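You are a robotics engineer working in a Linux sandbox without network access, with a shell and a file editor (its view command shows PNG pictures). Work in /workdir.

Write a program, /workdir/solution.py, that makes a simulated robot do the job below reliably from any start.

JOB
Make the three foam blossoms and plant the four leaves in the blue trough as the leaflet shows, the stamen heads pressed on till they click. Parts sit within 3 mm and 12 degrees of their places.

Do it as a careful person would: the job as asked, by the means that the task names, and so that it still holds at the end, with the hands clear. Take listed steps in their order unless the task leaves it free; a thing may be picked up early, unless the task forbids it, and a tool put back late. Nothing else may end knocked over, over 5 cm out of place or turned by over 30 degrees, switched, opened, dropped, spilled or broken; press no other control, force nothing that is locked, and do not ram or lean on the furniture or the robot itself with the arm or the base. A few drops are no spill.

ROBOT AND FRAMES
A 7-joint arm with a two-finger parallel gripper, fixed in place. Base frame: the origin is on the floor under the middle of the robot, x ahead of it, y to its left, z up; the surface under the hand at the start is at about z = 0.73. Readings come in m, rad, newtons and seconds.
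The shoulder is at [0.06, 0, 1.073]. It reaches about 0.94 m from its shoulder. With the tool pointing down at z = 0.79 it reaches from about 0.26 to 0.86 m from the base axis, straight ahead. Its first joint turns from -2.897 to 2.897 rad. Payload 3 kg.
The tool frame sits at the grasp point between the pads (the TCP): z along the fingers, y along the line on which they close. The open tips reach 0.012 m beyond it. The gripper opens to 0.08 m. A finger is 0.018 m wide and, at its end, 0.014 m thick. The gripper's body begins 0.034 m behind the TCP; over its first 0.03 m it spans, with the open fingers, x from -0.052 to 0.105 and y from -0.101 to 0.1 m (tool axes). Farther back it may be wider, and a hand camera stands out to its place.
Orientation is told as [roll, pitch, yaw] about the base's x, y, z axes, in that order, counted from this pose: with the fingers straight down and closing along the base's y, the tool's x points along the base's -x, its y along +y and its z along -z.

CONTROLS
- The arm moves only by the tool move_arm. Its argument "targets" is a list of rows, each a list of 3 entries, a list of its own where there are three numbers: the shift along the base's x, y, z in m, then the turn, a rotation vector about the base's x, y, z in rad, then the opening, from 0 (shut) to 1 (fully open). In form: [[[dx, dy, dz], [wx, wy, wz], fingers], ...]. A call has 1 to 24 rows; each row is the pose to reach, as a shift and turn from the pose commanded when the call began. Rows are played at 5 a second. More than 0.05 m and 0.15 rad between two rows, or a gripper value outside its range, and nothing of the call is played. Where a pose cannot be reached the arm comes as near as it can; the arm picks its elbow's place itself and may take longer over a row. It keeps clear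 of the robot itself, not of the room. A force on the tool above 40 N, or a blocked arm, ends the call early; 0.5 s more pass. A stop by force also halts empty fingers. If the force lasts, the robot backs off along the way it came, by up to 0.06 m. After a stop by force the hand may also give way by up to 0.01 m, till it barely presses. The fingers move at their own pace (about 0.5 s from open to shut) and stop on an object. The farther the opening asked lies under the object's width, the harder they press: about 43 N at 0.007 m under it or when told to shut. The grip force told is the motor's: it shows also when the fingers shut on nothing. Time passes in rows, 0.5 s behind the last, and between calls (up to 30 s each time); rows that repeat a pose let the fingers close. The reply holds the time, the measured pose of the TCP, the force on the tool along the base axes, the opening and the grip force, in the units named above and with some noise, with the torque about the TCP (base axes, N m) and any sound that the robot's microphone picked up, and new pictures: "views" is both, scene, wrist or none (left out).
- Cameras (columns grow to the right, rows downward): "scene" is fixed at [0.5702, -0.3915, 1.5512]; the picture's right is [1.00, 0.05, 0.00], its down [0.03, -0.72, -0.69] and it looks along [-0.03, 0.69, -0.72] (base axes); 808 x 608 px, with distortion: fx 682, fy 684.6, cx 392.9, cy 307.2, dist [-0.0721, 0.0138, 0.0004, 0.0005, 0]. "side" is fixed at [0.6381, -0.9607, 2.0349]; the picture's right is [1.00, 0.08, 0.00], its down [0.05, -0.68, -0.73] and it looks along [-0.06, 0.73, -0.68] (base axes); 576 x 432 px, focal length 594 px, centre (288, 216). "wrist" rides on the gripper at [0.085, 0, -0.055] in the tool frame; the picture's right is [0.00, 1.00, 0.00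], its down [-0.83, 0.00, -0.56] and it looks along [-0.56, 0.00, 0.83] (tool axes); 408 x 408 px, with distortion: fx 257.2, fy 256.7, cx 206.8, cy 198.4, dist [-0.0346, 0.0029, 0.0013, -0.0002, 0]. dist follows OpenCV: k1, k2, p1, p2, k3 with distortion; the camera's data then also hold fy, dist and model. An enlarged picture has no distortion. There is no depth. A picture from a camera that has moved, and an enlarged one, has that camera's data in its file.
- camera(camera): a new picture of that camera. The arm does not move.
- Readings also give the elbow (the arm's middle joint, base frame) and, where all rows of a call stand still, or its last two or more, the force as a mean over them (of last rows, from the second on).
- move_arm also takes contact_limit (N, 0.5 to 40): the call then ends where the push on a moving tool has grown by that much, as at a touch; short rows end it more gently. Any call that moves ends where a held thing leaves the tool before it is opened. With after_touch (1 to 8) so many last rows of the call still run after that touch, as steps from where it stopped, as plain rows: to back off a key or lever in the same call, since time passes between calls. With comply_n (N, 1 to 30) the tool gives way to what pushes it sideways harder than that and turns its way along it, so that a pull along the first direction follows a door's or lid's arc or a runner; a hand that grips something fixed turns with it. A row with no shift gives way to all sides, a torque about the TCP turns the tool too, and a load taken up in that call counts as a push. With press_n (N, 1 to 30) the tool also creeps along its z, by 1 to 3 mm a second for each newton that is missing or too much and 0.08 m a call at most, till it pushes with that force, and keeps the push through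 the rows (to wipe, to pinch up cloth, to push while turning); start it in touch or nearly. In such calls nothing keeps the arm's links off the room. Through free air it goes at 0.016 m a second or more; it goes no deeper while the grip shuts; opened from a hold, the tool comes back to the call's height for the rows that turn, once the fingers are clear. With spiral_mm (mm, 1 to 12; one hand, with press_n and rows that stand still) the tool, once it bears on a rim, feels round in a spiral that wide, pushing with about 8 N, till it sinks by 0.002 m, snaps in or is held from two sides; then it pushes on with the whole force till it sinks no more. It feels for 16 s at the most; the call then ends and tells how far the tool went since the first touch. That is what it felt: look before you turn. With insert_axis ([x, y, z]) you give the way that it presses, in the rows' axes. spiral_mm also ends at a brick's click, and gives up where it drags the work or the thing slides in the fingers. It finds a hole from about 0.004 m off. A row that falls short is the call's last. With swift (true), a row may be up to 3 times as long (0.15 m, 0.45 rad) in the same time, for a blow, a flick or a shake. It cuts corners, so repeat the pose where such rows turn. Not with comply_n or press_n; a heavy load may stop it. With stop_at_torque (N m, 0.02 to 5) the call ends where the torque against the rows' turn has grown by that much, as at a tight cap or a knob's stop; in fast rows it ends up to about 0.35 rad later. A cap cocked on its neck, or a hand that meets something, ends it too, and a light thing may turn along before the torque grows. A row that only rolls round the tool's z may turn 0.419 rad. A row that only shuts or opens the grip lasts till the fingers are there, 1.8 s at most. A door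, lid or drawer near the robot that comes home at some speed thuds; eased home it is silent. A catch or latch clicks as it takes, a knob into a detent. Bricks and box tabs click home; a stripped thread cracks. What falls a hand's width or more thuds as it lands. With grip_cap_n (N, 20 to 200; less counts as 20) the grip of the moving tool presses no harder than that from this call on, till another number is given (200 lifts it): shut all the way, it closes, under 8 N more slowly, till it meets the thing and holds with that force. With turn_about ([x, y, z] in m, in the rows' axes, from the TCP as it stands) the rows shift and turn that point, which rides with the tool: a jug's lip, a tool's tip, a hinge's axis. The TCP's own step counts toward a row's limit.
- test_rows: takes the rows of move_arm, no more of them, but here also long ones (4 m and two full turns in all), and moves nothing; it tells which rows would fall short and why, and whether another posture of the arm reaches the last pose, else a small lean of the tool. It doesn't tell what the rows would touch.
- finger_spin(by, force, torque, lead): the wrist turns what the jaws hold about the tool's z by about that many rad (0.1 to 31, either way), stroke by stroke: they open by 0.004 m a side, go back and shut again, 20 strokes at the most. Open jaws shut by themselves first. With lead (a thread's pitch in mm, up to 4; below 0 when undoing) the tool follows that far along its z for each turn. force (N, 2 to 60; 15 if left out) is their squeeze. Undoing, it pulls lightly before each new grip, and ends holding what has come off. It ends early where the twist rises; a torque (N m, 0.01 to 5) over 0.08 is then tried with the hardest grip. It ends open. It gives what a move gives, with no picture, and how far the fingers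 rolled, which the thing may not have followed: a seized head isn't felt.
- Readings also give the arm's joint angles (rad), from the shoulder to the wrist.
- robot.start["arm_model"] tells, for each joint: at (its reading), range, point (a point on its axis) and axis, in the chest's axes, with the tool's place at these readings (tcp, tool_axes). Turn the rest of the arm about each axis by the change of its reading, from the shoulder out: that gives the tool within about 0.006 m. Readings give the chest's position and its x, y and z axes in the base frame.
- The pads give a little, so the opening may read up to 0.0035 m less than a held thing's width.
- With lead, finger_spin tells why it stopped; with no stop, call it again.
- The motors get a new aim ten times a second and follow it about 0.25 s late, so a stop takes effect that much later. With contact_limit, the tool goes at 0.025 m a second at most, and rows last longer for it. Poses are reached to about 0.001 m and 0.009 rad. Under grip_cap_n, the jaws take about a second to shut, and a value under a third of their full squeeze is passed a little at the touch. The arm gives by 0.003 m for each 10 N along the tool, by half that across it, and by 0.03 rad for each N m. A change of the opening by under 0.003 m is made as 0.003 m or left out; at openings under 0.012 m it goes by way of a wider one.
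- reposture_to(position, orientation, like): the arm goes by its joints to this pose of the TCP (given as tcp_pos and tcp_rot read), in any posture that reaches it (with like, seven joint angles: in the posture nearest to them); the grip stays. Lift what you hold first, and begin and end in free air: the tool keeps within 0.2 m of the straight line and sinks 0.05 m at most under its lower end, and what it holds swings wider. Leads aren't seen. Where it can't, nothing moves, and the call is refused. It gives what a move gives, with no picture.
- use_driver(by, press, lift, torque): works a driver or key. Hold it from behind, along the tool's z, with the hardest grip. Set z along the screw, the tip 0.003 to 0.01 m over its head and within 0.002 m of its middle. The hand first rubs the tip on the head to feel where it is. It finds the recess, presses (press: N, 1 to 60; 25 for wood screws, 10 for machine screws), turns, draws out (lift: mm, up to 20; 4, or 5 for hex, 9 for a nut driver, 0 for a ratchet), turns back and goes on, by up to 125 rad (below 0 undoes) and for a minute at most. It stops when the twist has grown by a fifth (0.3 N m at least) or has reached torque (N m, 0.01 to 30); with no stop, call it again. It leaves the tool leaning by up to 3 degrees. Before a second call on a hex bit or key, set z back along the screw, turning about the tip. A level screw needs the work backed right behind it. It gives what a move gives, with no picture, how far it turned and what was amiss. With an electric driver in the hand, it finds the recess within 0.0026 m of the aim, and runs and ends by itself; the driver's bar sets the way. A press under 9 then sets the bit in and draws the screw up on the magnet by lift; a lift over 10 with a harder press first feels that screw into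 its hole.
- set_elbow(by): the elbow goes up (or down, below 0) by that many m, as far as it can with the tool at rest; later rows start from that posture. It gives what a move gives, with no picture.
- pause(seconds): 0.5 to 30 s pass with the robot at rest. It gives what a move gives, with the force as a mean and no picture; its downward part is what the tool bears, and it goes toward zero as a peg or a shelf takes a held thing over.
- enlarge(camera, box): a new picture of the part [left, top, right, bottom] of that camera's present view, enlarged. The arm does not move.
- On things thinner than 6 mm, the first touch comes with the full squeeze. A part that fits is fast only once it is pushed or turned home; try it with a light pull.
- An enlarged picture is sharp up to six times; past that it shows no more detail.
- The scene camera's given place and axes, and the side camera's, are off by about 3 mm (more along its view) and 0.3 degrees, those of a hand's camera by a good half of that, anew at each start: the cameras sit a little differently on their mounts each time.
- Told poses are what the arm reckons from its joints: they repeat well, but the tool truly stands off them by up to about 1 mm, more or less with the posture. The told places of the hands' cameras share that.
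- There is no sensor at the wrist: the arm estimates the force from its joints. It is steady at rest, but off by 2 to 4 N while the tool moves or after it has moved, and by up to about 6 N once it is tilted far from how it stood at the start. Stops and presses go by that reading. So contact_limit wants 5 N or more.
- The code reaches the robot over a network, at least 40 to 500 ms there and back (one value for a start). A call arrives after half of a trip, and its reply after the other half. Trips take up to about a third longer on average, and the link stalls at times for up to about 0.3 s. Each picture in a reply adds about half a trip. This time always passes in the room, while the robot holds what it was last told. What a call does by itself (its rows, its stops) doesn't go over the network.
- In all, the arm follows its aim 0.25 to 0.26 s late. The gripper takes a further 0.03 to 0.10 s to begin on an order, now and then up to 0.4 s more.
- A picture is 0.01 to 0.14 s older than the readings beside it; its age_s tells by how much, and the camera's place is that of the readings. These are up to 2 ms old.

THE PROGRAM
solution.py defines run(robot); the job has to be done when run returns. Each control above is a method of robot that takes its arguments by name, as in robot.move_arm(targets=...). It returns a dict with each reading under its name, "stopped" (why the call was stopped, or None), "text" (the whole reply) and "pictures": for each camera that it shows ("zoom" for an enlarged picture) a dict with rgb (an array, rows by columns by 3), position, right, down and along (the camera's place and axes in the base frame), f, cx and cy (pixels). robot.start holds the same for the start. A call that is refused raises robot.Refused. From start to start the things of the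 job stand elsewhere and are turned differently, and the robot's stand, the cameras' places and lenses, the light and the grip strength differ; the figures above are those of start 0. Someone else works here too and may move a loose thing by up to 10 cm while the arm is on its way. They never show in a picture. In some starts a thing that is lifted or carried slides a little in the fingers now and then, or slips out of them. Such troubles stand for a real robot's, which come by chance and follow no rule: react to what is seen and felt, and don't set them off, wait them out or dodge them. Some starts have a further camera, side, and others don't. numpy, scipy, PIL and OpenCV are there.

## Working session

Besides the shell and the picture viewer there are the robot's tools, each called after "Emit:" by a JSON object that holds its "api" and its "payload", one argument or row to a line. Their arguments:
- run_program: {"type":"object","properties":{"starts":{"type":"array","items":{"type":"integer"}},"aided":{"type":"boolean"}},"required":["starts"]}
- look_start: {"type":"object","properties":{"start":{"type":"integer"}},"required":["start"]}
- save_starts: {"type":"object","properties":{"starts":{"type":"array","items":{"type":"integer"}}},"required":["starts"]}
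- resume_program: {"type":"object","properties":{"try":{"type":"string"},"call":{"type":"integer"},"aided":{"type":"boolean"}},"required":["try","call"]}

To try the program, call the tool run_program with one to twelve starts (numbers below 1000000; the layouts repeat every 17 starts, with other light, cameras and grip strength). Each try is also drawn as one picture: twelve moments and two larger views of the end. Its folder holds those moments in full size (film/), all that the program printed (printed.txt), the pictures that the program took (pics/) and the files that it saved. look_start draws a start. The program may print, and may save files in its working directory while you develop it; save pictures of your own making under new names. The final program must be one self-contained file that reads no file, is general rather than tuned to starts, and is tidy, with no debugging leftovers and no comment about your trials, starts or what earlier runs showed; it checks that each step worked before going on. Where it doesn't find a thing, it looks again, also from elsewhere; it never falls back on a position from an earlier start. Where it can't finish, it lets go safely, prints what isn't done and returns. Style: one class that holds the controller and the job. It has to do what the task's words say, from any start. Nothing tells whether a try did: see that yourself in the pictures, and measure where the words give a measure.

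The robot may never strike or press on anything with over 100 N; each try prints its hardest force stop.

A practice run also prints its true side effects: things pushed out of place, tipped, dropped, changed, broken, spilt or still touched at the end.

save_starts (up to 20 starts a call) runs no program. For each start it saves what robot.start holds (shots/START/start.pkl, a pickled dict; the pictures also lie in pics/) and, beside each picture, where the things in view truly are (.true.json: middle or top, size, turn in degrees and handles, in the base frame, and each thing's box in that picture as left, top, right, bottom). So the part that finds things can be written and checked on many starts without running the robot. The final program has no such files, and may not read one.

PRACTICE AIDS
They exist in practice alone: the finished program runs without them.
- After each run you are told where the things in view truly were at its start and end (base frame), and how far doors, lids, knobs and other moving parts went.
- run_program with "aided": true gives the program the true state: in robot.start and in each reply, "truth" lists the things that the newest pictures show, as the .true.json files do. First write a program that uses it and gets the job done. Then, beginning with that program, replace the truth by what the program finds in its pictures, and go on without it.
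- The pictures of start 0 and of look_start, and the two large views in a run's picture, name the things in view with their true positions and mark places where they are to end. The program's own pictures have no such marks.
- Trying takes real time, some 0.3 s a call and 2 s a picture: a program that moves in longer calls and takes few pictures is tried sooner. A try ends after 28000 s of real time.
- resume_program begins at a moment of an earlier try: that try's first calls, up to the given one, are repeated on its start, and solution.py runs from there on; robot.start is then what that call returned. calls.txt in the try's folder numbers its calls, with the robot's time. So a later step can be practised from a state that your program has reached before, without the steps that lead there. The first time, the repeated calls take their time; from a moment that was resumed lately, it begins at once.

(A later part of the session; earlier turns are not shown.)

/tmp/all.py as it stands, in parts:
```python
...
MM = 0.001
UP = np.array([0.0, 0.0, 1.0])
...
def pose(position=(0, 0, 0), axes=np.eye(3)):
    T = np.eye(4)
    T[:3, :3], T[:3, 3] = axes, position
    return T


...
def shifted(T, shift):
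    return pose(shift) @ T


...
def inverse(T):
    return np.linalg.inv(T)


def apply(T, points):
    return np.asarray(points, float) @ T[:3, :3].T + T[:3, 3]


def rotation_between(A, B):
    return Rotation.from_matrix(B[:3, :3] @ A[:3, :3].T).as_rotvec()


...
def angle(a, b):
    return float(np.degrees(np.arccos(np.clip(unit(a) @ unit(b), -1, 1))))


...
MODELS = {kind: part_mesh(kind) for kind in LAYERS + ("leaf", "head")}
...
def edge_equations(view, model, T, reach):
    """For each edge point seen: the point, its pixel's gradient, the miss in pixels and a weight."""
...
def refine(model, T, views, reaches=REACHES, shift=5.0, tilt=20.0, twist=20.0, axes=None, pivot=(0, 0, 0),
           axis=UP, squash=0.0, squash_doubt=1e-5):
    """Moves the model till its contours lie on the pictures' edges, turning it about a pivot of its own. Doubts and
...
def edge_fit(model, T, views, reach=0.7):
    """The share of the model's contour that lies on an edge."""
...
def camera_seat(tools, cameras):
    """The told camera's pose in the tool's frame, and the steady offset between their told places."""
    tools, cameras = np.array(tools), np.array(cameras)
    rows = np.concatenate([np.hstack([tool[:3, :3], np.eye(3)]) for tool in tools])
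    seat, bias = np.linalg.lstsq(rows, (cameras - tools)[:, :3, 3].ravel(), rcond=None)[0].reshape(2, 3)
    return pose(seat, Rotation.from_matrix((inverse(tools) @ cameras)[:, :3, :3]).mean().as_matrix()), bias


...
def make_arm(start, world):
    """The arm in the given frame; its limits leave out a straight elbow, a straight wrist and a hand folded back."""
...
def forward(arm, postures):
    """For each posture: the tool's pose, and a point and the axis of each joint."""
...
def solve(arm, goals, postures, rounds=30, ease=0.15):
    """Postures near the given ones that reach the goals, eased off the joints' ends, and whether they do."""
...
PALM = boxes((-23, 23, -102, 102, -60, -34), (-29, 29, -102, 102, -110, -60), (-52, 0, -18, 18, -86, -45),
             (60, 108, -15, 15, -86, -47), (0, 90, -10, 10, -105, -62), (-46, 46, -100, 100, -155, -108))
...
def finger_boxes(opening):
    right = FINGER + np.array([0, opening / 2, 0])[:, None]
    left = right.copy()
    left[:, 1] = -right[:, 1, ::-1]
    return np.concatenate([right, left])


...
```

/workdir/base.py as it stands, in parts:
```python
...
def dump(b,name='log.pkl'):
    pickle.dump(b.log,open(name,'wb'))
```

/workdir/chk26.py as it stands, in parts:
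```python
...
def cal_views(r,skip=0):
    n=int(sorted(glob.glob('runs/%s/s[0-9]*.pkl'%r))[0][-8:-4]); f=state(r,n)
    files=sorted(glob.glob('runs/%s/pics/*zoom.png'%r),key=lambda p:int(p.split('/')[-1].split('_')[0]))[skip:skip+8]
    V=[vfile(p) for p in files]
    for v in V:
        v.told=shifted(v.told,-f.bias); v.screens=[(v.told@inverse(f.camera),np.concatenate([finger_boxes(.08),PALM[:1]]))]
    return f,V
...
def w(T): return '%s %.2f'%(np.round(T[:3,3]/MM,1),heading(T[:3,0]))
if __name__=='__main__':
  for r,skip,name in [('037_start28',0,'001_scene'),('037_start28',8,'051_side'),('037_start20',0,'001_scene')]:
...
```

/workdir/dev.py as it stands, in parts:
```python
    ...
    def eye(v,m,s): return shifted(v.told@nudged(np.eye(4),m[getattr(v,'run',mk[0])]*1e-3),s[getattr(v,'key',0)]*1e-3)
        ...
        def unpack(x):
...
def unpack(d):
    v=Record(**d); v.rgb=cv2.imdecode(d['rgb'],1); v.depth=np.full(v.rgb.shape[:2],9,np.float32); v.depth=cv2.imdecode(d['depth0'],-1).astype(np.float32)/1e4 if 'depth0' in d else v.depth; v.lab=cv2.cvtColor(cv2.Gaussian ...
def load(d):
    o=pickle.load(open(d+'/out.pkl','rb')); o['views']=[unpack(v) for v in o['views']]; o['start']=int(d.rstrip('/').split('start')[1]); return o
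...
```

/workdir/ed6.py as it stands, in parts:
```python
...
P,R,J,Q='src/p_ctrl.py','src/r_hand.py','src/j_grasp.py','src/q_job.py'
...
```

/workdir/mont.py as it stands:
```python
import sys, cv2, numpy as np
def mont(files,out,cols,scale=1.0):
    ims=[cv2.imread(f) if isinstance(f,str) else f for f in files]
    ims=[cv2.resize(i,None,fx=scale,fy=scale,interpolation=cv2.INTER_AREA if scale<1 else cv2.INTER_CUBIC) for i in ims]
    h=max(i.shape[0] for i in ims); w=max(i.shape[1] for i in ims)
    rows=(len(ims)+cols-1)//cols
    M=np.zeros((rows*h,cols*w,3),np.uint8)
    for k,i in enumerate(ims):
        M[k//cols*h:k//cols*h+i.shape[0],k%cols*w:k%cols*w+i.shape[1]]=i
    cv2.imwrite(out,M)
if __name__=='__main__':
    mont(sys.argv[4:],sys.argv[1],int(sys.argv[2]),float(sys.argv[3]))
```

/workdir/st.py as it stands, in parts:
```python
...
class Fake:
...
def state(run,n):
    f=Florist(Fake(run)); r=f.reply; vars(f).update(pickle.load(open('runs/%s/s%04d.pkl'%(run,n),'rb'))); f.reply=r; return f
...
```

```bash
cd /workdir && cat dev.py | head -60; cat st.py; for s in 28 16 22 33 34 35 36 37; do echo $s; head -c 600 runs/038_start$s/log.txt; echo; done; ls runs/038_start28 | head -20
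```

```text
import glob,pickle,sys,time,json
import os
open('/tmp/all.py','w').write(_src:=''.join(open(_f).read() for _f in sorted(glob.glob('/workdir/src/[a-y]_*.py')))); exec(compile(_src,'/tmp/all.py','exec'))
np.set_printoptions(precision=4,suppress=True,linewidth=170)
from mont import mont
def vfile(path):
    path=path.replace('.png',''); d=json.load(open(path+'.json')); d['rgb']=cv2.imread(path+'.png')[...,::-1]; return make_view(d)
def draw(view,items,scale=1,col=None):
    im=cv2.resize(view.rgb[...,::-1].copy(),None,fx=scale,fy=scale,interpolation=cv2.INTER_CUBIC)
    for k,(m,T) in enumerate(items):
        i,uv,n=contour(view,m,T)
        for u in uv:
            cv2.circle(im,tuple(np.round(((u+.5)*scale-.5)*8).astype(int).tolist()),5,col or [(0,0,255),(255,0,255),(255,128,0)][k%3],-1,cv2.LINE_AA,3)
    return im
def shapefit(build,p0,groups,mount=None,fitmount=False,reaches=(12,8,5,4,3,3),fixed=(),posedof=None,viewshift=0,verbose=True,minstr=2.0,prior=1.0):
    """groups: list of dict(T,views[,run]); build(p)->(pieces,spacing). mount: dict run->6vec"""
    names=[k for k in p0 if k not in fixed]; p=dict(p0); mount={k:np.array(v,float) for k,v in (mount or {0:np.zeros(6)}).items()}; mk=list(mount)
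    posedof=posedof or [0,1,2,3,4,5]; nd=len(posedof)
    keys=sorted({getattr(v,'key',0) for g in groups for v in g['views']}); vs={k:np.zeros(3) for k in keys}
    def eye(v,m,s): return shifted(v.told@nudged(np.eye(4),m[getattr(v,'run',mk[0])]*1e-3),s[getattr(v,'key',0)]*1e-3)
    for reach in reaches:
        pcs,sp=build(p); M=mesh(pcs,sp); obs=[]
        for gi,g in enumerate(groups):
            for v in g['views']:
                v.eye=eye(v,mount,vs); i,uv,n=contour(v,M,g['T'])
                if len(i)<3: continue
                d,s=nearest_edges(v,uv,n,max(2,reach*min(1,v.focal[0]/900))); ok=s>minstr
                obs.append((gi,v,i[ok],n[ok],np.sum(n*uv,1)[ok]+d[ok],np.minimum(1,np.sqrt(s[ok]/10))))
        V0=M.vertices; J=[]
        for k in names:
            q=dict(p); q[k]+=0.01; J.append((np.concatenate([v for v,_ in build(q)[0]])*MM-V0)/0.01)
        J=np.array(J).reshape(len(names),*V0.shape)
        def unpack(x):
            a=len(names); dp=x[:a]; Ts=[]
            for g in groups:
                s=np.zeros(6); s[posedof]=x[a:a+nd]; a+=nd; Ts.append(nudged(g['T'],s*[1e-3,1e-3,1e-3,1e-2,1e-2,1e-2]))
            m=dict(mount); s=dict(vs)
            if fitmount:
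                for k in mk: m[k]=mount[k]+x[a:a+6]; a+=6
            if viewshift:
                for k in keys: s[k]=vs[k]+x[a:a+3]; a+=3
            return dp,Ts,m,s
        def res(x,sep=False):
            dp,Ts,m,s=unpack(x); V=V0+np.tensordot(dp,J,1) if names else V0; P=V[M.ends[:,0]]*(1-M.share)+V[M.ends[:,1]]*M.share
            r=[(np.sum(n*pixels(v,apply(Ts[gi],P[i]),eye(v,m,s)),1)-t)*w for gi,v,i,n,t,w in obs]
            if sep: return r
            r.append(x*0.3*prior)
            if viewshift: r.append(np.concatenate([s[k] for k in keys])/viewshift*1.0)
            return np.concatenate(r)
        nx=len(names)+nd*len(groups)+6*len(mk)*fitmount+3*len(keys)*bool(viewshift)
        x=np.zeros(nx); r=res(x); Jx=np.array([(res(x+1e-3*e)-r)/1e-3 for e in np.eye(nx)]).T; n0=sum(len(o[2]) for o in obs)
        for it in range(15):
            rr=r+Jx@x; w=1/(1+(rr/max(0.5,reach/6))**2); w[n0:]=1
            x=-np.linalg.solve((Jx.T*w)@Jx,(Jx.T*w)@r)
        dp,Ts,m2,s2=unpack(x); rs=res(x,True); mount,vs=m2,s2
        for k,d in zip(names,dp): p[k]+=d
        for g,T in zip(groups,Ts): g['T']=T
        if verbose: print('reach',reach,'med',round(float(np.median(np.abs(np.concatenate(rs)))),3),len(np.concatenate(rs)))
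    for g in groups:
        for v in g['views']: v.eye=eye(v,mount,vs)
from dev import *
def desc(T): return 'xyz%s yaw%.0f tilt%.0f'%(np.round(T[:3,3]/MM),heading(T[:3,0]),angle(T[:3,2],UP))
class Fake:
    def __init__(s,run): s.start=pickle.load(open('runs/%s/start.pkl'%run,'rb'))
def state(run,n):
    f=Florist(Fake(run)); r=f.reply; vars(f).update(pickle.load(open('runs/%s/s%04d.pkl'%(run,n),'rb'))); f.reply=r; return f
def say(r,p):
    if not r: return print('  none')
    G=r.grasp.tools; print('  ->',r.target.role,desc(r.target.pose),'c%.1f th%.0f ln%.0f w%.0f'%(r.cost,angle(G[:3,2],-UP),angle((p.pose@G)[:3,2],-UP),r.grasp.width/MM),np.round(G[:3,3]/MM,1))
28
True [[ 0.7058  0.7084 -0.0003  0.5412]
 [-0.7084  0.7058  0.0001  0.3705]
 [ 0.0002  0.0001  1.      0.7739]
 [ 0.      0.      0.      1.    ]] [[ 1.     -0.0027 -0.0052 -0.0009]
 [ 0.0027  1.     -0.004  -0.0007]
 [ 0.0052  0.004   1.      0.0033]
 [ 0.      0.      0.      1.    ]]

16
True [[ 0.7079  0.7063  0.      0.5045]
 [-0.7063  0.7079 -0.      0.3354]
 [-0.     -0.      1.      0.7757]
 [ 0.      0.      0.      1.    ]] [[ 1.     -0.0007  0.0004 -0.0001]
 [ 0.0007  1.     -0.0003  0.0024]
 [-0.0004  0.0003  1.     -0.0023]
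 [ 0.      0.      0.      1.    ]]

22
True [[ 0.7077  0.7065 -0.0001  0.4338]
 [-0.7065  0.7077  0.0002  0.4058]
 [ 0.0002 -0.0001  1.      0.7758]
 [ 0.      0.      0.      1.    ]] [[ 1.      0.0064  0.0013 -0.0017]
 [-0.0064  1.     -0.0028 -0.0009]
 [-0.0013  0.0028  1.      0.0006]
 [ 0.      0.      0.      1.    ]]

33
True [[ 0.7079  0.7063 -0.0005  0.5052]
 [-0.7063  0.7079 -0.0001  0.3351]
 [ 0.0003  0.0004  1.      0.776 ]
 [ 0.      0.      0.      1.    ]] [[ 1.      0.0048 -0.0006  0.0006]
 [-0.0048  1.      0.0018  0.0004]
 [ 0.0006 -0.0018  1.     -0.0045]
 [ 0.      0.      0.      1.    ]]

34
True [[ 0.7075  0.7067 -0.      0.6105]
 [-0.7067  0.7075 -0.      0.4412]
 [-0.      0.      1.      0.7759]
 [ 0.      0.      0.      1.    ]] [[ 1.      0.0012 -0.0002  0.0011]
 [-0.0012  1.     -0.0021  0.0007]
 [ 0.0002  0.0021  1.     -0.001 ]
 [ 0.      0.      0.      1.    ]]

35
True [[ 0.7046  0.7096 -0.0001  0.5408]
 [-0.7096  0.7046 -0.0004  0.3708]
 [-0.0002  0.0003  1.      0.7768]
 [ 0.      0.      0.      1.    ]] [[ 1.     -0.0008  0.0008 -0.0024]
 [ 0.0008  1.      0.0003  0.0001]
 [-0.0008 -0.0003  1.     -0.0003]
 [ 0.      0.      0.      1.    ]]

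36
False [[ 0.7082  0.706  -0.0002  0.363 ]
 [-0.706   0.7082  0.0001  0.4745]
 [ 0.0002  0.0001  1.      0.7771]
 [ 0.      0.      0.      1.    ]] [[ 1.      0.0026 -0.0009  0.0005]
 [-0.0026  1.      0.0068 -0.0006]
 [ 0.001  -0.0068  1.     -0.0013]
 [ 0.      0.      0.      1.    ]]

37
True [[ 0.7073  0.7069  0.0002  0.54  ]
 [-0.7069  0.7073 -0.0003  0.3707]
 [-0.0004  0.      1.      0.7758]
 [ 0.      0.      0.      1.    ]] [[ 1.      0.0002  0.0005 -0.0019]
 [-0.0002  1.      0.002   0.0005]
 [-0.0005 -0.002   1.     -0.0012]
 [ 0.      0.      0.      1.    ]]

calls.txt
film
film.png
log.txt
out.pkl
pics
printed.txt
s0127.pkl
solution.py
start.pkl
```

```bash
cd /workdir && export OMP_NUM_THREADS=1 OPENBLAS_NUM_THREADS=1 && sed -n 60,200p dev.py | grep -A8 "def unpack(d\|def unpack(p\|def load" ; cat > chk28.py <<'E'
from st import *
def load38(s):
    r='038_start%d'%s; n=int(sorted(glob.glob('runs/%s/s[0-9]*.pkl'%r))[0][-8:-4]); f=state(r,n)
    W,out=pickle.load(open('runs/%s/out.pkl'%r,'rb')); V=[]
    for o in out:
        v=unpack(o['view']); v.told=shifted(v.told,o['bias']-f.bias); v.q=o['q']; v.toolb=o['tool']
        v.screens=[(v.told@inverse(f.camera),np.concatenate([finger_boxes(.08),PALM[:1]]))]; v.eye=v.told@f.mount; V.append(v)
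    return f,W,V
if __name__=='__main__':
  for s in map(int,sys.argv[1:]):
    f,W,V=load38(s); print(s,'bias',f.bias/MM,'world',f.world[:3,3])
    for v in V:
        a=edge_fit(MODELS['trough'],f.world,[v])
        r=refine(MODELS['trough'],f.world,[v],(5,3,2,1.2,.7,.5),shift=5,tilt=.6,twist=.6,axes=np.eye(3))
        print(' q',np.round(v.q,2),'ln%2.0f'%angle(v.toolb[:3,2],-UP),'fit%.2f %.2f'%(a,r.fit),np.round((r.pose[:3,3]-f.world[:3,3])/MM,1),np.round(rotation_between(f.world,r.pose)*1000,1))
E
python chk28.py 36 28 22
```

```text
def unpack(d):
    v=Record(**d); v.rgb=cv2.imdecode(d['rgb'],1); v.depth=np.full(v.rgb.shape[:2],9,np.float32); v.depth=cv2.imdecode(d['depth0'],-1).astype(np.float32)/1e4 if 'depth0' in d else v.depth; v.lab=cv2.cvtColor(cv2.GaussianBlur(v.rgb.astype(np.float32) / 255, (0, 0), 0.7), cv2.COLOR_RGB2Lab); return v
def load(d):
    o=pickle.load(open(d+'/out.pkl','rb')); o['views']=[unpack(v) for v in o['views']]; o['start']=int(d.rstrip('/').split('start')[1]); return o
KIND={'calyx':'calyx','large petal layer':'large','medium petal layer':'medium','small petal layer':'small','leaf pick':'leaf'}
def truth(start,world):
    t=json.load(open(f'/workdir/shots/{start%17}/pics/000_scene.true.json'))['things']
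    return [Record(kind=KIND[x['name']],centre=apply(inverse(world),x['centre']),yaw=x['yaw']-heading(world[:3,0]),tilt=x['tilt']) for x in t]
36 bias [ 0.0701 -0.6584  0.7902] world [0.363  0.4745 0.7771]
 q [ 0.52  0.12  0.63  2.18 -0.09  0.87  1.47] ln 0 fit0.98 0.97 [-0.2  0.1  0. ] [-0.9 -2.4 -0.9]
 q [ 0.72  0.2   0.31  2.49 -2.64  0.49 -0.35] ln52 fit0.09 0.95 [-0.8  4.  -0.4] [ 9.3 -6.1  0.1]
 q [0.33 0.3  0.24 2.36 1.42 0.79 0.65] ln52 fit0.60 0.98 [-1.8  1.8 -0.2] [-4.1 -1.6 -0.1]
 q [0.49 0.73 0.11 1.59 0.56 1.51 0.61] ln52 fit0.97 0.98 [-0.1  0.3 -0.5] [-1.4 -6.  -0.1]
 q [ 0.78  0.25  0.08  2.27 -0.03  0.62  0.62] ln 0 fit0.96 0.97 [ 0.4 -0.2 -0.4] [ 0.4 -4.7 -1. ]
 q [ 1.32  1.1   0.02  0.9  -0.43  1.94 -0.48] ln52 fit0.44 0.64 [3.1 1.1 8.2] [-4.4  8.9 -0.2]
 q [ 1.33  0.53  0.16  1.96 -1.08  1.19 -0.68] ln51 fit0.34 0.61 [-0.6  1.6  7.7] [13.1 -2.1 -0.4]
 q [ 0.76  0.38  0.37  2.09 -0.2   0.7  -1.09] ln 0 fit0.42 0.74 [ 6.2 -3.3  6.6] [ 2.8  3.6 -1.7]
 q [ 1.32  0.81  0.17  1.48 -0.83  1.61 -0.9 ] ln55 fit0.32 0.66 [1.5 3.5 7.3] [-6.6 13.2 -1.4]
 q [ 0.76  0.18  0.22  2.55 -2.76  0.56  0.08] ln55 fit0.08 0.96 [-0.6  3.9  0.8] [-0.1  3.4  0.9]
 q [ 1.02  0.45  0.33  2.16 -1.28  1.2  -0.29] ln55 fit0.30 0.55 [-0.5  2.5  4.9] [ 0.9 -2.8 -2.2]
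 q [ 0.38  0.32  0.49  2.21 -0.24  0.66 -1.32] ln 0 fit0.46 0.45 [ 0.2 -0.1 -0.2] [ 1.3  4.5 -1.5]
 q [ 0.6   0.42  0.55  2.07 -0.33  0.73 -1.  ] ln 0 fit0.41 0.73 [ 6.  -2.8  6.6] [ 1.8  6.  -1.4]
 q [0.56 0.66 0.34 1.69 0.4  1.25 1.32] ln41 fit0.64 0.97 [-0.7  0.9  0.9] [-2.5 -3.8  0.9]
 q [ 1.29  0.31 -0.31  2.18  0.15  0.67  1.66] ln 0 fit0.69 0.97 [-1.6  1.2 -0.6] [-2.7 -1.6 -2. ]
 q [ 1.25  0.3  -0.38  2.21  0.18  0.66  1.53] ln 0 fit0.52 0.99 [-1.7  1.2 -0.6] [-2.3 -0.8 -1.6]
 q [ 0.68  0.74 -0.12  1.58  0.69  1.57  0.54] ln52 fit0.96 0.97 [ 0.1  0.2 -0.3] [-1.3 -5.7 -0. ]
 q [ 1.3   0.31 -0.31  2.18  0.15  0.67  1.66] ln 0 fit0.68 0.97 [-1.6  1.3 -0.7] [-2.8 -1.8 -2.3]
 q [ 1.04  0.24  0.08  2.34 -1.05  0.48 -0.37] ln28 fit0.31 0.97 [2.2 3.3 0.4] [4.3 0.9 0.3]
 q [ 0.72  0.93  0.35  1.18 -0.04  1.74 -0.14] ln41 fit0.08 0.60 [ 4.7 -2.7  6.9] [-18.9 -12.7  -5.5]
 q [ 0.88  0.3   0.42  2.38 -1.72  0.85 -0.65] ln52 fit0.04 0.62 [-1.6  0.1  8.9] [-3.3  7.2 -0.6]
 q [ 0.74  0.95  0.38  1.15 -0.05  1.74 -0.1 ] ln40 fit0.11 0.97 [ 2.7  0.6 -0.5] [ 3.9 -6.1 -2.1]
 q [ 0.74  0.95  0.38  1.15 -0.05  1.74 -0.1 ] ln40 fit0.08 0.66 [-0.6  2.3  7.8] [ 0.5 -1.2 -2.2]
28 bias [0.7344 0.1892 0.8037] world [0.5412 0.3705 0.7739]
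 q [ 0.89  0.14 -0.12  2.12  0.02  0.88  1.02] ln 0 fit0.98 0.98 [-0.3  0.1  0.4] [ 1.9 -0.   0.3]
 q [ 0.86  0.33 -0.17  2.23  2.16  0.21  1.36] ln41 fit0.16 0.95 [ 0.4 -3.  -0.6] [-5.9 -2.3 -3.5]
 q [ 0.5   0.6  -0.32  1.88  1.22  1.21  0.73] ln52 fit0.98 0.98 [ 0.  -0.  -0.5] [-3.6  0.  -2.1]
 q [ 0.55  1.11 -0.31  0.85  0.59  1.87  0.94] ln41 fit0.90 0.92 [ 0.1  0.  -0.3] [-0.4 -0.4 -3.9]
 q [ 1.08  0.54 -0.58  1.92  0.4   0.8   1.07] ln 0 fit0.90 0.97 [ 0.7 -0.2  0.2] [ 1.9 -0.7 -1.3]
 q [ 1.32  1.07 -0.44  1.1  -0.28  1.71 -0.48] ln55 fit0.63 0.99 [ 1.6 -1.7  0.6] [ 0.1 -5.8  5.2]
 q [ 1.56  0.48 -0.52  2.17 -1.16  0.71 -0.79] ln52 fit0.91 0.99 [ 0.2  0.2 -0.4] [5.5 0.8 7.3]
 q [ 0.85  0.41 -0.08  2.01  0.05  0.72 -1.62] ln 0 fit0.54 0.98 [ 1.2 -0.6  0.6] [  1.2 -12.7  -0.1]
 q [ 1.44  0.71 -0.38  1.78 -0.74  1.16 -1.11] ln55 fit0.52 0.99 [ 1.5 -0.4  0.3] [ 5.1 -3.4  8.8]
 q [ 0.78  0.3  -0.2   2.37  2.71  0.53  0.  ] ln55 fit0.21 0.62 [-1.5 -2.   4.2] [ 32.6 -29.7   2.7]
 q [ 1.49  0.49 -0.64  2.23 -1.37  0.62 -0.38] ln55 fit0.46 0.99 [-0.9 -0.5 -0.6] [ 5.2 -1.3  5.8]
 q [ 0.55  0.45 -0.    1.95  0.    0.75 -1.81] ln 0 fit0.50 0.97 [ 1.3 -0.5 -0.3] [  0.2 -13.7  -0.3]
 q [ 0.7   0.41  0.09  2.02 -0.05  0.72 -1.52] ln 0 fit0.37 0.98 [ 1.1 -0.3  0.7] [  2.4 -11.9   0.2]
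 q [ 0.7   0.9  -0.24  1.23  0.58  1.65  1.02] ln40 fit0.86 0.90 [-0.4 -0.  -0.2] [-0.3 -1.9 -3.4]
 q [ 1.    0.46 -0.39  1.99  0.25  0.74  1.25] ln 0 fit0.88 0.98 [0.4 0.2 0.3] [ 3.  -0.9 -1. ]
 q [ 0.91  0.49 -0.39  1.94  0.27  0.77  1.15] ln 0 fit0.95 0.98 [ 0.4 -0.1  0.4] [ 1.6 -0.4 -1.1]
 q [ 0.39  0.87 -0.06  1.26  0.48  1.58  0.06] ln40 fit0.63 0.97 [-0.4 -0.4 -0.7] [-5.4 -3.9  0.2]
 q [ 0.72  0.39 -0.12  2.05  0.07  0.7  -0.23] ln 0 fit0.77 0.97 [ 0.1 -0.7 -0.1] [-1.8 -7.   0.5]
 q [ 0.95  0.34 -0.13  2.2  -0.83  0.57 -0.36] ln28 fit0.84 0.97 [-0.4  0.   0.2] [ 3.  -5.4  2.9]
 q [ 0.66  0.82  0.08  1.28 -0.12  1.54 -1.  ] ln28 fit0.46 0.97 [ 0.4 -1.2 -0.1] [ -1.1 -12.1   3.1]
 q [ 0.65  0.3   0.16  2.36 -2.19  0.56 -0.55] ln52 fit0.21 0.97 [-1.7 -0.2 -0.4] [2.7 5.  7.6]
 q [ 0.75  1.11  0.21  0.83 -0.39  1.9  -0.79] ln41 fit0.55 0.98 [ 0.6 -0.9  0.1] [  0.6 -10.1   5.2]
 q [ 0.75  1.11  0.21  0.83 -0.39  1.9  -0.79] ln41 fit0.82 0.99 [ 0.6 -0.9  0.1] [ 0.7 -9.2  4.8]
22 bias [ 0.916  -0.2443  0.9035] world [0.4338 0.4058 0.7758]
 q [ 0.74 -0.08  0.17  2.4   0.02  0.83  0.63] ln 0 fit0.95 0.97 [ 0.3 -0.5  0. ] [-2.2  3.8  1. ]
 q [ 2.19  0.64 -1.12  2.38  2.45  0.22  0.89] ln41 fit0.97 0.97 [-0.1  0.1  0.3] [-1.3  2.3  0.5]
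 q [ 1.29  0.64 -1.01  2.22  1.58  1.39  0.61] ln52 fit0.96 0.97 [-0.   0.2 -0.2] [-0.5 -2.9 -0.1]
 q [ 0.93  0.99 -0.74  1.36  0.99  1.91  0.31] ln51 fit0.98 0.98 [0.1 0.2 0.1] [ 2.3 -0.3 -0.1]
 q [ 1.81  0.68 -1.16  2.14  0.85  0.88  0.92] ln 0 fit0.79 0.97 [-0.2 -0.4  0.6] [-0.1  1.5  0.1]
 q [ 1.58  1.07 -0.59  1.18 -0.08  1.76 -0.43] ln55 fit0.98 0.98 [-0.1 -0.1 -0.1] [ 0.4  2.2 -0.6]
 q [ 1.7   0.44 -0.42  2.18 -1.03  0.88 -0.74] ln52 fit0.97 0.97 [-0.2 -0.   0. ] [-0.4  0.5 -0.1]
 q [ 1.13  0.31 -0.18  2.18  0.09  0.66 -1.46] ln 0 fit0.94 0.96 [0.3 0.3 0.2] [-1.3 -2.   0.6]
 q [ 1.56  0.68 -0.29  1.78 -0.67  1.3  -1.02] ln55 fit0.98 0.99 [-0.3  0.1 -0. ] [-0.8  1.1 -0.3]
 q [-0.75  0.8   1.27  2.56 -2.75  0.59 -1.14] ln52 fit0.94 0.94 [ 0.2 -0.1  0.2] [-0.7 -2.2 -0.5]
 q [ 0.95  0.35  0.19  2.31 -1.41  1.03 -0.28] ln55 fit0.92 0.92 [-0.  -0.1 -0.2] [-1.1 -1.4 -0.3]
 q [ 0.18  0.33  0.52  2.2  -0.26  0.66 -1.48] ln 0 fit0.90 0.96 [0.1 0.4 0.2] [ 0.  -1.8  0.4]
 q [ 0.39  0.36  0.59  2.17 -0.32  0.68 -1.16] ln 0 fit0.90 0.98 [0.3 0.4 0.3] [-0.1 -2.2  0.2]
 q [0.44 0.67 0.3  1.66 0.35 1.33 1.21] ln41 fit0.89 0.90 [-0.3  0.2 -0. ] [2.1 0.5 0.1]
 q [ 0.61  0.28  0.19  2.22 -0.08  0.65  1.64] ln 0 fit0.94 0.97 [-0.1 -0.3  0.1] [0.5 2.4 0.2]
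 q [ 0.6   0.29  0.09  2.21 -0.04  0.65  1.5 ] ln 0 fit0.89 0.97 [-0.4 -0.2  0.2] [0.1 2.1 0.1]
 q [0.18 0.85 0.36 1.44 0.31 1.58 0.66] ln52 fit0.96 0.96 [0.1 0.1 0. ] [ 2.5 -1.   0. ]
 q [ 0.64  0.28  0.16  2.22 -0.08  0.65  1.64] ln 0 fit0.95 0.96 [-0.4 -0.2  0.1] [ 0.3  2.  -0. ]
 q [ 0.7   0.19  0.21  2.43 -1.22  0.38 -0.4 ] ln28 fit0.90 0.91 [0.1 0.3 0.2] [-1.4 -1.8 -0.1]
 q [ 0.59  0.89  0.33  1.24 -0.1   1.74 -0.27] ln40 fit0.85 0.97 [0.4 0.2 0.1] [ 1.  -0.8  0.2]
 q [ 0.7   0.23  0.37  2.48 -1.96  0.72 -0.57] ln52 fit0.96 0.96 [-0.2 -0.2  0.3] [-3.  -0.2 -0.1]
 q [ 0.61  0.91  0.36  1.23 -0.11  1.74 -0.22] ln40 fit0.69 0.98 [ 0.5  0.4 -0. ] [ 1.2 -0.5  0.6]
 q [ 0.61  0.91  0.36  1.23 -0.11  1.74 -0.22] ln40 fit0.47 0.98 [ 0.5  0.4 -0.1] [ 1.4 -0.   0.2]
```

```bash
cd /workdir && export OMP_NUM_THREADS=1 OPENBLAS_NUM_THREADS=1 && cat > chk29.py <<'E'
from chk28 import *
M=MODELS['trough']
def perview(v,W):
    best=None
    for sh in [(0,0)]+[(x,y) for x in (-4,0,4) for y in (-4,0,4) if x or y]:
        r=refine(M,W@pose((sh[0]*MM,sh[1]*MM,0)),[v],(3,2,1.2,.7,.5),shift=1.5,tilt=.5,twist=.5,axes=np.eye(3))
        r=refine(M,r.pose,[v],(1.2,.7,.5),shift=3,tilt=1,twist=1,axes=np.eye(3))
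        if best is None or r.fit>best.fit: best=r
        if best.fit>.9: break
    return best
D={}
for s in (28,16,22,33,34,35,36,37):
    f,W,V=load38(s); arm=make_arm(f.robot.start,np.eye(4)); L=[]
    for v in V:
        r=perview(v,f.world); p,g,m,w,span=edge_equations(v,M,r.pose,.5*MM)
        # miss relative to f.world, linearised
        p0=apply(f.world@inverse(r.pose),p); m0=m+np.sum(g*(p-p0),1)
        T,P,A=forward(arm,v.q[None])
        L.append(dict(fit=r.fit,p=p0,g=g,m=m0,w=w*(np.abs(m)<.65*span),own=m,eye=v.eye,q=v.q,P=P[0],A=A[0],T=T[0],tool=v.toolb,pose=r.pose))
    D[s]=(f.world,f.mount,L); print(s,np.round([l['fit'] for l in L],2))
pickle.dump(D,open('cal38.pkl','wb'))
E
time python chk29.py
```

```text
28 [0.98 0.95 0.98 0.92 0.97 0.99 0.99 0.98 0.99 0.97 0.99 0.97 0.98 0.9  0.98 0.98 0.98 0.97 0.97 0.97 0.97 0.98 0.99]
16 [0.93 0.96 0.97 0.98 0.98 0.98 0.97 0.95 0.98 0.97 0.96 0.96 0.97 0.93 0.96 0.92 0.95 0.96 0.97 0.94 0.95 0.98 0.97]
22 [0.97 0.97 0.97 0.98 0.97 0.98 0.97 0.96 0.99 0.94 0.91 0.96 0.98 0.9  0.97 0.97 0.96 0.96 0.91 0.97 0.96 0.98 0.98]
33 [0.97 0.96 0.97 0.98 0.94 0.98 0.98 0.96 0.99 0.96 0.98 0.97 0.98 0.97 0.95 0.97 0.96 0.96 0.97 0.95 0.96 0.97 0.99]
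34 [0.97 0.95 0.98 0.98 0.98 0.98 0.98 0.97 0.99 0.95 0.98 0.97 0.98 0.96 0.96 0.97 0.97 0.97 0.96 0.97 0.96 0.97 0.97]
35 [0.97 0.97 0.98 0.9  0.97 0.99 0.99 1.   0.99 0.98 0.91 0.97 0.98 0.89 0.97 0.98 0.98 0.98 0.9  0.97 0.97 0.98 0.99]
36 [0.97 0.94 0.98 0.98 0.97 0.99 0.99 0.96 0.99 0.96 0.98 0.97 0.98 0.97 0.97 0.99 0.97 0.97 0.97 0.95 0.97 0.97 0.99]
37 [0.97 0.98 0.98 0.91 0.97 0.99 0.99 0.98 0.98 0.97 0.92 0.97 0.98 0.9  0.98 0.98 0.98 0.98 0.96 0.98 0.97 0.98 0.99]
real	0m34.023s
user	0m33.600s
sys	0m0.237s
```

```bash
cd /workdir && export OMP_NUM_THREADS=1 OPENBLAS_NUM_THREADS=1 && cat > chk30.py <<'E'
from dev import *
D=pickle.load(open('cal38.pkl','rb'))
def cols(l,W,terms):
    p,g,e=l['p'],l['g'],l['eye']; ax=e[:3,:3]; C=[g,np.cross(p-W[:3,3],g),-g@ax,-np.cross(p-e[:3,3],g)@ax]; d=[.03]*3+[5e-4,5e-4,.05]+[2e-3]*3+[5e-3]*3
    J=np.column_stack([-np.cross(p-l['P'][k],g)@l['A'][k] for k in range(7)])
    if 'dq' in terms: C.append(J); d+=[.01]*7
    if 'gain' in terms: C.append(J*l['q']); d+=[.01]*7
    if 'sin' in terms: C+=[J*np.sin(l['q']),J*np.cos(l['q'])]; d+=[.005]*14
    if 'baserot' in terms: C.append(-np.cross(p-e[:3,3],g)); d+=[.01]*3
    if 'tcprot' in terms: C.append(-np.cross(p-l['tool'][:3,3],g)); d+=[.01]*3
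    if 'focal' in terms: C.append((np.sum(g*((p-e[:3,3])-np.outer((p-e[:3,3])@ax[:,2],ax[:,2])),1))[:,None]); d+=[.02]
    return np.hstack(C),np.array(d)
def fit(s,terms,use=slice(None)):
    W,Mt,L=D[s]; R=[cols(l,W,terms) for l in L]; d=R[0][1]; Js=[r[0] for r in R]
    A=np.vstack(Js[use]); m=np.concatenate([l['m']-l['own'] for l in L[use]]); w=np.concatenate([l['w'] for l in L[use]])*.2
    x=np.linalg.solve((A.T*w)@A+np.diag(d**-2.),(A.T*w)@m)
    res=[np.sqrt(np.average(((l['m']-l['own']-J@x)/np.linalg.norm(l['g'],axis=1))**2,weights=l['w']))/MM for l,J in zip(L,Js)]
    return x,np.array(res)
if __name__=='__main__':
  for s in D:
    print(s)
    for terms in ([],['dq'],['baserot'],['tcprot'],['gain'],['dq','gain'],['focal'],['dq','baserot']):
        x,res=fit(s,terms); print('  %-18s rms %.2f max %.2f'%('+'.join(terms),np.sqrt(np.mean(res**2)),res.max()),np.round(x[12:]*1000,1))
E
python chk30.py
```

```text
28
                     rms 0.72 max 1.33 []
  dq                 rms 0.11 max 0.20 [-0.   2.1 -0.1 -3.6  1.2  8.5  1.6]
  baserot            rms 0.70 max 1.30 [ 4.6  0.1 -1.6]
  tcprot             rms 0.70 max 1.33 [-2.   5.1 -2.4]
  gain               rms 0.65 max 1.17 [ 6.4 -0.   2.2  1.5 -2.3  0.8  1.2]
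  dq+gain            rms 0.11 max 0.21 [ 0.1  1.9 -0.3 -4.9  1.   8.6  1.3 -0.7  0.1 -0.2  0.3  0.  -0.1  0. ]
  focal              rms 0.72 max 1.33 [-4.8]
  dq+baserot         rms 0.10 max 0.19 [-0.   2.2 -0.2 -3.6  1.2  8.5  1.3  1.3  0.3  0.2]
16
                     rms 0.15 max 0.22 []
  dq                 rms 0.10 max 0.18 [ 0.  -1.4 -0.   0.6 -0.2 -0.9  1.1]
  baserot            rms 0.14 max 0.25 [-0.8  0.7  0.3]
  tcprot             rms 0.14 max 0.24 [0.  0.5 0.4]
  gain               rms 0.12 max 0.18 [-0.9 -0.1 -0.7 -0.3  0.7  0.4 -0.1]
  dq+gain            rms 0.09 max 0.15 [-0.  -1.1  0.4 -0.6 -0.3 -0.9  1.2  0.1  0.4  0.1  0.4  0.5  0.6  0. ]
  focal              rms 0.15 max 0.23 [-0.4]
  dq+baserot         rms 0.10 max 0.17 [-0.  -1.4  0.2  0.5  0.5 -0.9  0.6 -1.1  0.2  1.1]
22
                     rms 0.24 max 0.35 []
  dq                 rms 0.16 max 0.29 [ 0.1 -0.6 -0.7  0.1 -1.5 -0.5  2.2]
  baserot            rms 0.13 max 0.25 [-0.7  0.5  3. ]
  tcprot             rms 0.13 max 0.25 [-1.2  0.1  5.1]
  gain               rms 0.22 max 0.44 [-0.8 -0.3 -0.3 -0.4  0.1 -0.5 -0.1]
  dq+gain            rms 0.15 max 0.29 [ 0.  -2.  -0.7 -0.4 -1.6 -0.5  2.6  0.6  0.8  1.1  0.5  0.   0.4 -0.3]
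  focal              rms 0.24 max 0.34 [-1.4]
  dq+baserot         rms 0.11 max 0.18 [-0.  -0.5  0.3  0.1  1.  -0.3  1.9 -1.3 -0.4  4.3]
33
                     rms 0.24 max 0.40 []
  dq                 rms 0.14 max 0.23 [ 0.1  0.  -0.8 -0.1 -2.   0.   3.8]
  baserot            rms 0.10 max 0.16 [-0.4  1.9  3.1]
  tcprot             rms 0.11 max 0.17 [-0.6  1.8  5.3]
  gain               rms 0.22 max 0.40 [1.6 1.3 0.5 0.3 0.  1.  0.1]
  dq+gain            rms 0.13 max 0.21 [ 0.1 -0.1 -0.5  0.1 -2.  -0.1  3.2  0.6  0.   0.5  0.1 -0.   0.7 -0. ]
  focal              rms 0.24 max 0.39 [-0.9]
  dq+baserot         rms 0.09 max 0.14 [ 0.1  0.3 -0.4 -0.1 -1.1  0.2  3.2  0.4  2.5  1.6]
34
                     rms 0.13 max 0.23 []
  dq                 rms 0.12 max 0.23 [ 0.  -0.5 -0.1  0.3 -0.4  0.1  2.1]
  baserot            rms 0.12 max 0.25 [-0.4 -1.7  0. ]
  tcprot             rms 0.12 max 0.23 [-1.3 -0.6  0.2]
  gain               rms 0.11 max 0.21 [ 0.3  0.5 -0.3  0.2  0.7 -0.  -0.5]
  dq+gain            rms 0.11 max 0.22 [ 0.   0.2 -0.1 -0.8 -0.1  0.2  1.8  0.3  0.6 -0.2  0.5  0.7 -0.1 -0.4]
  focal              rms 0.13 max 0.23 [-1.8]
  dq+baserot         rms 0.11 max 0.23 [ 0.1 -0.5 -0.1  0.2 -0.6  0.1  0.7  0.  -1.  -0.6]
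35
                     rms 0.21 max 0.43 []
  dq                 rms 0.14 max 0.24 [-0.1  0.3 -0.7  0.9 -0.4 -1.3 -0.9]
  baserot            rms 0.20 max 0.45 [-2.   0.6  0.6]
  tcprot             rms 0.21 max 0.44 [-0.9 -0.6  0.9]
  gain               rms 0.17 max 0.32 [-0.9  1.  -0.3  0.2  0.1  1.1 -0.1]
  dq+gain            rms 0.12 max 0.20 [-0.1  1.1 -0.6  2.  -0.5 -1.1 -0.2 -0.7 -0.6 -0.6 -0.6 -0.4  0.6 -0.1]
  focal              rms 0.21 max 0.43 [-1.5]
  dq+baserot         rms 0.13 max 0.25 [-0.1  0.4 -0.4  0.8  0.5 -1.3 -1.1 -2.2  0.4  1.2]
36
                     rms 0.13 max 0.33 []
  dq                 rms 0.13 max 0.32 [ 0.   1.  -0.4 -0.4  0.2  0.  -1. ]
  baserot            rms 0.12 max 0.32 [-1.   1.8  0.1]
  tcprot             rms 0.13 max 0.33 [-0.2  1.2  0. ]
  gain               rms 0.13 max 0.34 [ 0.3  0.5  0.6  0.2 -0.2  0.7  0. ]
  dq+gain            rms 0.12 max 0.32 [-0.   1.6 -0.3  1.4  0.1 -0.1 -0.9  0.5 -0.7  0.1 -0.6 -0.2  0.4  0.1]
  focal              rms 0.13 max 0.32 [-3.4]
  dq+baserot         rms 0.12 max 0.32 [ 0.   0.5 -0.5 -0.3 -0.3  0.  -0.9 -0.7  1.9 -0.5]
37
                     rms 0.14 max 0.32 []
  dq                 rms 0.11 max 0.23 [ 0.1  0.4 -0.8  0.2 -0.4  0.1 -0.6]
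  baserot            rms 0.12 max 0.26 [-0.1 -0.1  0.9]
  tcprot             rms 0.12 max 0.27 [-0.2  0.3  1.5]
  gain               rms 0.13 max 0.27 [ 0.2  0.3  0.   0.2  0.4  0.4 -0.2]
  dq+gain            rms 0.11 max 0.21 [ 0.1  0.3 -1.  -0.7 -0.4 -0.1 -0.4  0.6  0.4  0.2  0.6  0.2  0.4 -0.2]
  focal              rms 0.13 max 0.32 [-2.4]
  dq+baserot         rms 0.10 max 0.20 [ 0.   0.4 -0.5  0.3  0.8  0.1 -0.7 -0.4 -0.5  1.8]
```

```bash
cd /workdir && export OMP_NUM_THREADS=1 OPENBLAS_NUM_THREADS=1 && cat > chk31.py <<'E'
from st import *
for s in (28,16,22,33,34,35,36,37):
    W,out=pickle.load(open('runs/038_start%d/out.pkl'%s,'rb')); st=Fake('038_start%d'%s).start; arm=make_arm(st,np.eye(4))
    C=np.array([shifted(o['view']['told'],o['bias']) for o in out]); T=np.array([o['tool'] for o in out]); F=forward(arm,np.array([o['q'] for o in out]))[0]
    for name,X in (('tcp',T),('fwd',F)):
        seat,bias=camera_seat(X,C)
        r=np.array([rotation_between(x@seat,c) for x,c in zip(X,C)])
        A=np.concatenate([np.hstack([x[:3,:3],np.eye(3)]) for x in X]); sol=np.linalg.lstsq(A,r.ravel(),rcond=None)[0]
        pr=np.array([(c[:3,3]-bias-(x@seat)[:3,3]) for x,c in zip(X,C)])
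        print(s,name,'bias',np.round(bias/MM,2),'res %.2f'%(pr.std()/MM),'seat',np.round(seat[:3,3]/MM,1),'baserot',np.round(sol[3:]*1000,1),'rot res %.2f -> %.2f'%(r.std()*1000,(r.ravel()-A@sol).std()*1000))
    d=np.array([np.r_[t[:3,3]-f[:3,3],rotation_between(f,t)] for t,f in zip(T,F)])*1000; print('   tcp-fwd mean',np.round(d.mean(0),2),'sd',np.round(d.std(0),2))
E
python chk31.py
```

```text
28 tcp bias [0.74 0.18 0.93] res 0.16 seat [ 85.    0.  -54.8] baserot [-1.3 -1.5 -0.6] rot res 0.86 -> 0.61
28 fwd bias [0.79 0.16 0.58] res 0.47 seat [ 85.2   0.  -55.3] baserot [-1.3 -1.5  0.3] rot res 1.10 -> 0.87
   tcp-fwd mean [ 0.02 -0.03  0.14 -0.02  0.03  0.19] sd [0.43 0.61 0.47 0.88 0.86 1.16]
16 tcp bias [ 0.6  -0.7   0.79] res 0.13 seat [ 85.1  -0.  -54.9] baserot [ 0.3 -0.4 -1.1] rot res 0.69 -> 0.58
16 fwd bias [ 0.5  -0.73  0.39] res 0.31 seat [ 85.2   0.  -55.2] baserot [ 0.4 -0.2 -1.9] rot res 0.88 -> 0.74
   tcp-fwd mean [-0.14 -0.   -0.15  0.03  0.19 -0.44] sd [0.28 0.39 0.27 0.76 0.72 1.02]
22 tcp bias [ 0.88 -0.23  0.69] res 0.17 seat [ 85.1  -0.  -55. ] baserot [-0.7  0.2 -2.5] rot res 0.85 -> 0.50
22 fwd bias [ 0.83 -0.26  0.39] res 0.34 seat [ 84.9  -0.  -55.1] baserot [-1.1  0.5 -2.1] rot res 1.12 -> 0.77
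   tcp-fwd mean [-0.08 -0.05 -0.31 -0.33  0.29 -0.12] sd [0.36 0.36 0.3  0.77 0.85 1.25]
33 tcp bias [ 0.84 -0.07  0.88] res 0.16 seat [ 85.   -0.  -54.8] baserot [-0.3 -1.4 -2.2] rot res 0.91 -> 0.62
33 fwd bias [ 0.8  -0.13  0.8 ] res 0.31 seat [ 85.2  -0.1 -54.8] baserot [-0.1 -1.3 -2.6] rot res 1.05 -> 0.72
   tcp-fwd mean [-0.04 -0.04 -0.01  0.18  0.05 -0.09] sd [0.34 0.3  0.32 0.95 0.99 1.14]
34 tcp bias [ 0.17 -0.63  0.53] res 0.16 seat [ 85.1  -0.1 -55. ] baserot [-0.3  1.1  0.1] rot res 0.89 -> 0.66
34 fwd bias [ 0.23 -0.78  0.57] res 0.39 seat [ 85.1   0.  -55.1] baserot [ 0.   0.8 -0.7] rot res 0.96 -> 0.87
   tcp-fwd mean [ 0.08 -0.14  0.08  0.31 -0.3  -0.55] sd [0.36 0.49 0.42 0.85 0.88 1.2 ]
35 tcp bias [-0.36  0.74  0.68] res 0.18 seat [ 85.1   0.  -55. ] baserot [ 1.8 -0.2 -0.1] rot res 1.02 -> 0.51
35 fwd bias [-0.66  0.75  0.91] res 0.36 seat [ 85.2   0.  -54.9] baserot [ 1.5 -0.3  0.2] rot res 1.11 -> 0.79
   tcp-fwd mean [-0.29 -0.02  0.22 -0.25 -0.03  0.49] sd [0.4  0.37 0.37 0.86 0.91 0.86]
36 tcp bias [ 0.14 -0.68  0.72] res 0.15 seat [ 85.    0.  -54.8] baserot [ 0.5 -0.5 -1.1] rot res 0.79 -> 0.62
36 fwd bias [-0.06 -0.57  0.79] res 0.29 seat [ 84.9   0.  -54.6] baserot [ 0.4 -0.4 -0.9] rot res 0.88 -> 0.80
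   tcp-fwd mean [-0.18  0.1  -0.19 -0.15  0.1   0.09] sd [0.33 0.27 0.36 0.73 0.96 1.55]
37 tcp bias [-0.18 -0.59  0.58] res 0.15 seat [ 85.  -0. -55.] baserot [-0.1  0.5 -0.9] rot res 0.63 -> 0.51
37 fwd bias [-0.42 -0.59  0.6 ] res 0.36 seat [ 85.2  -0.  -54.9] baserot [-0.1  0.3 -0.8] rot res 0.90 -> 0.86
   tcp-fwd mean [-0.18 -0.    0.03  0.09 -0.23 -0.09] sd [0.39 0.43 0.32 0.92 0.91 1.24]
```

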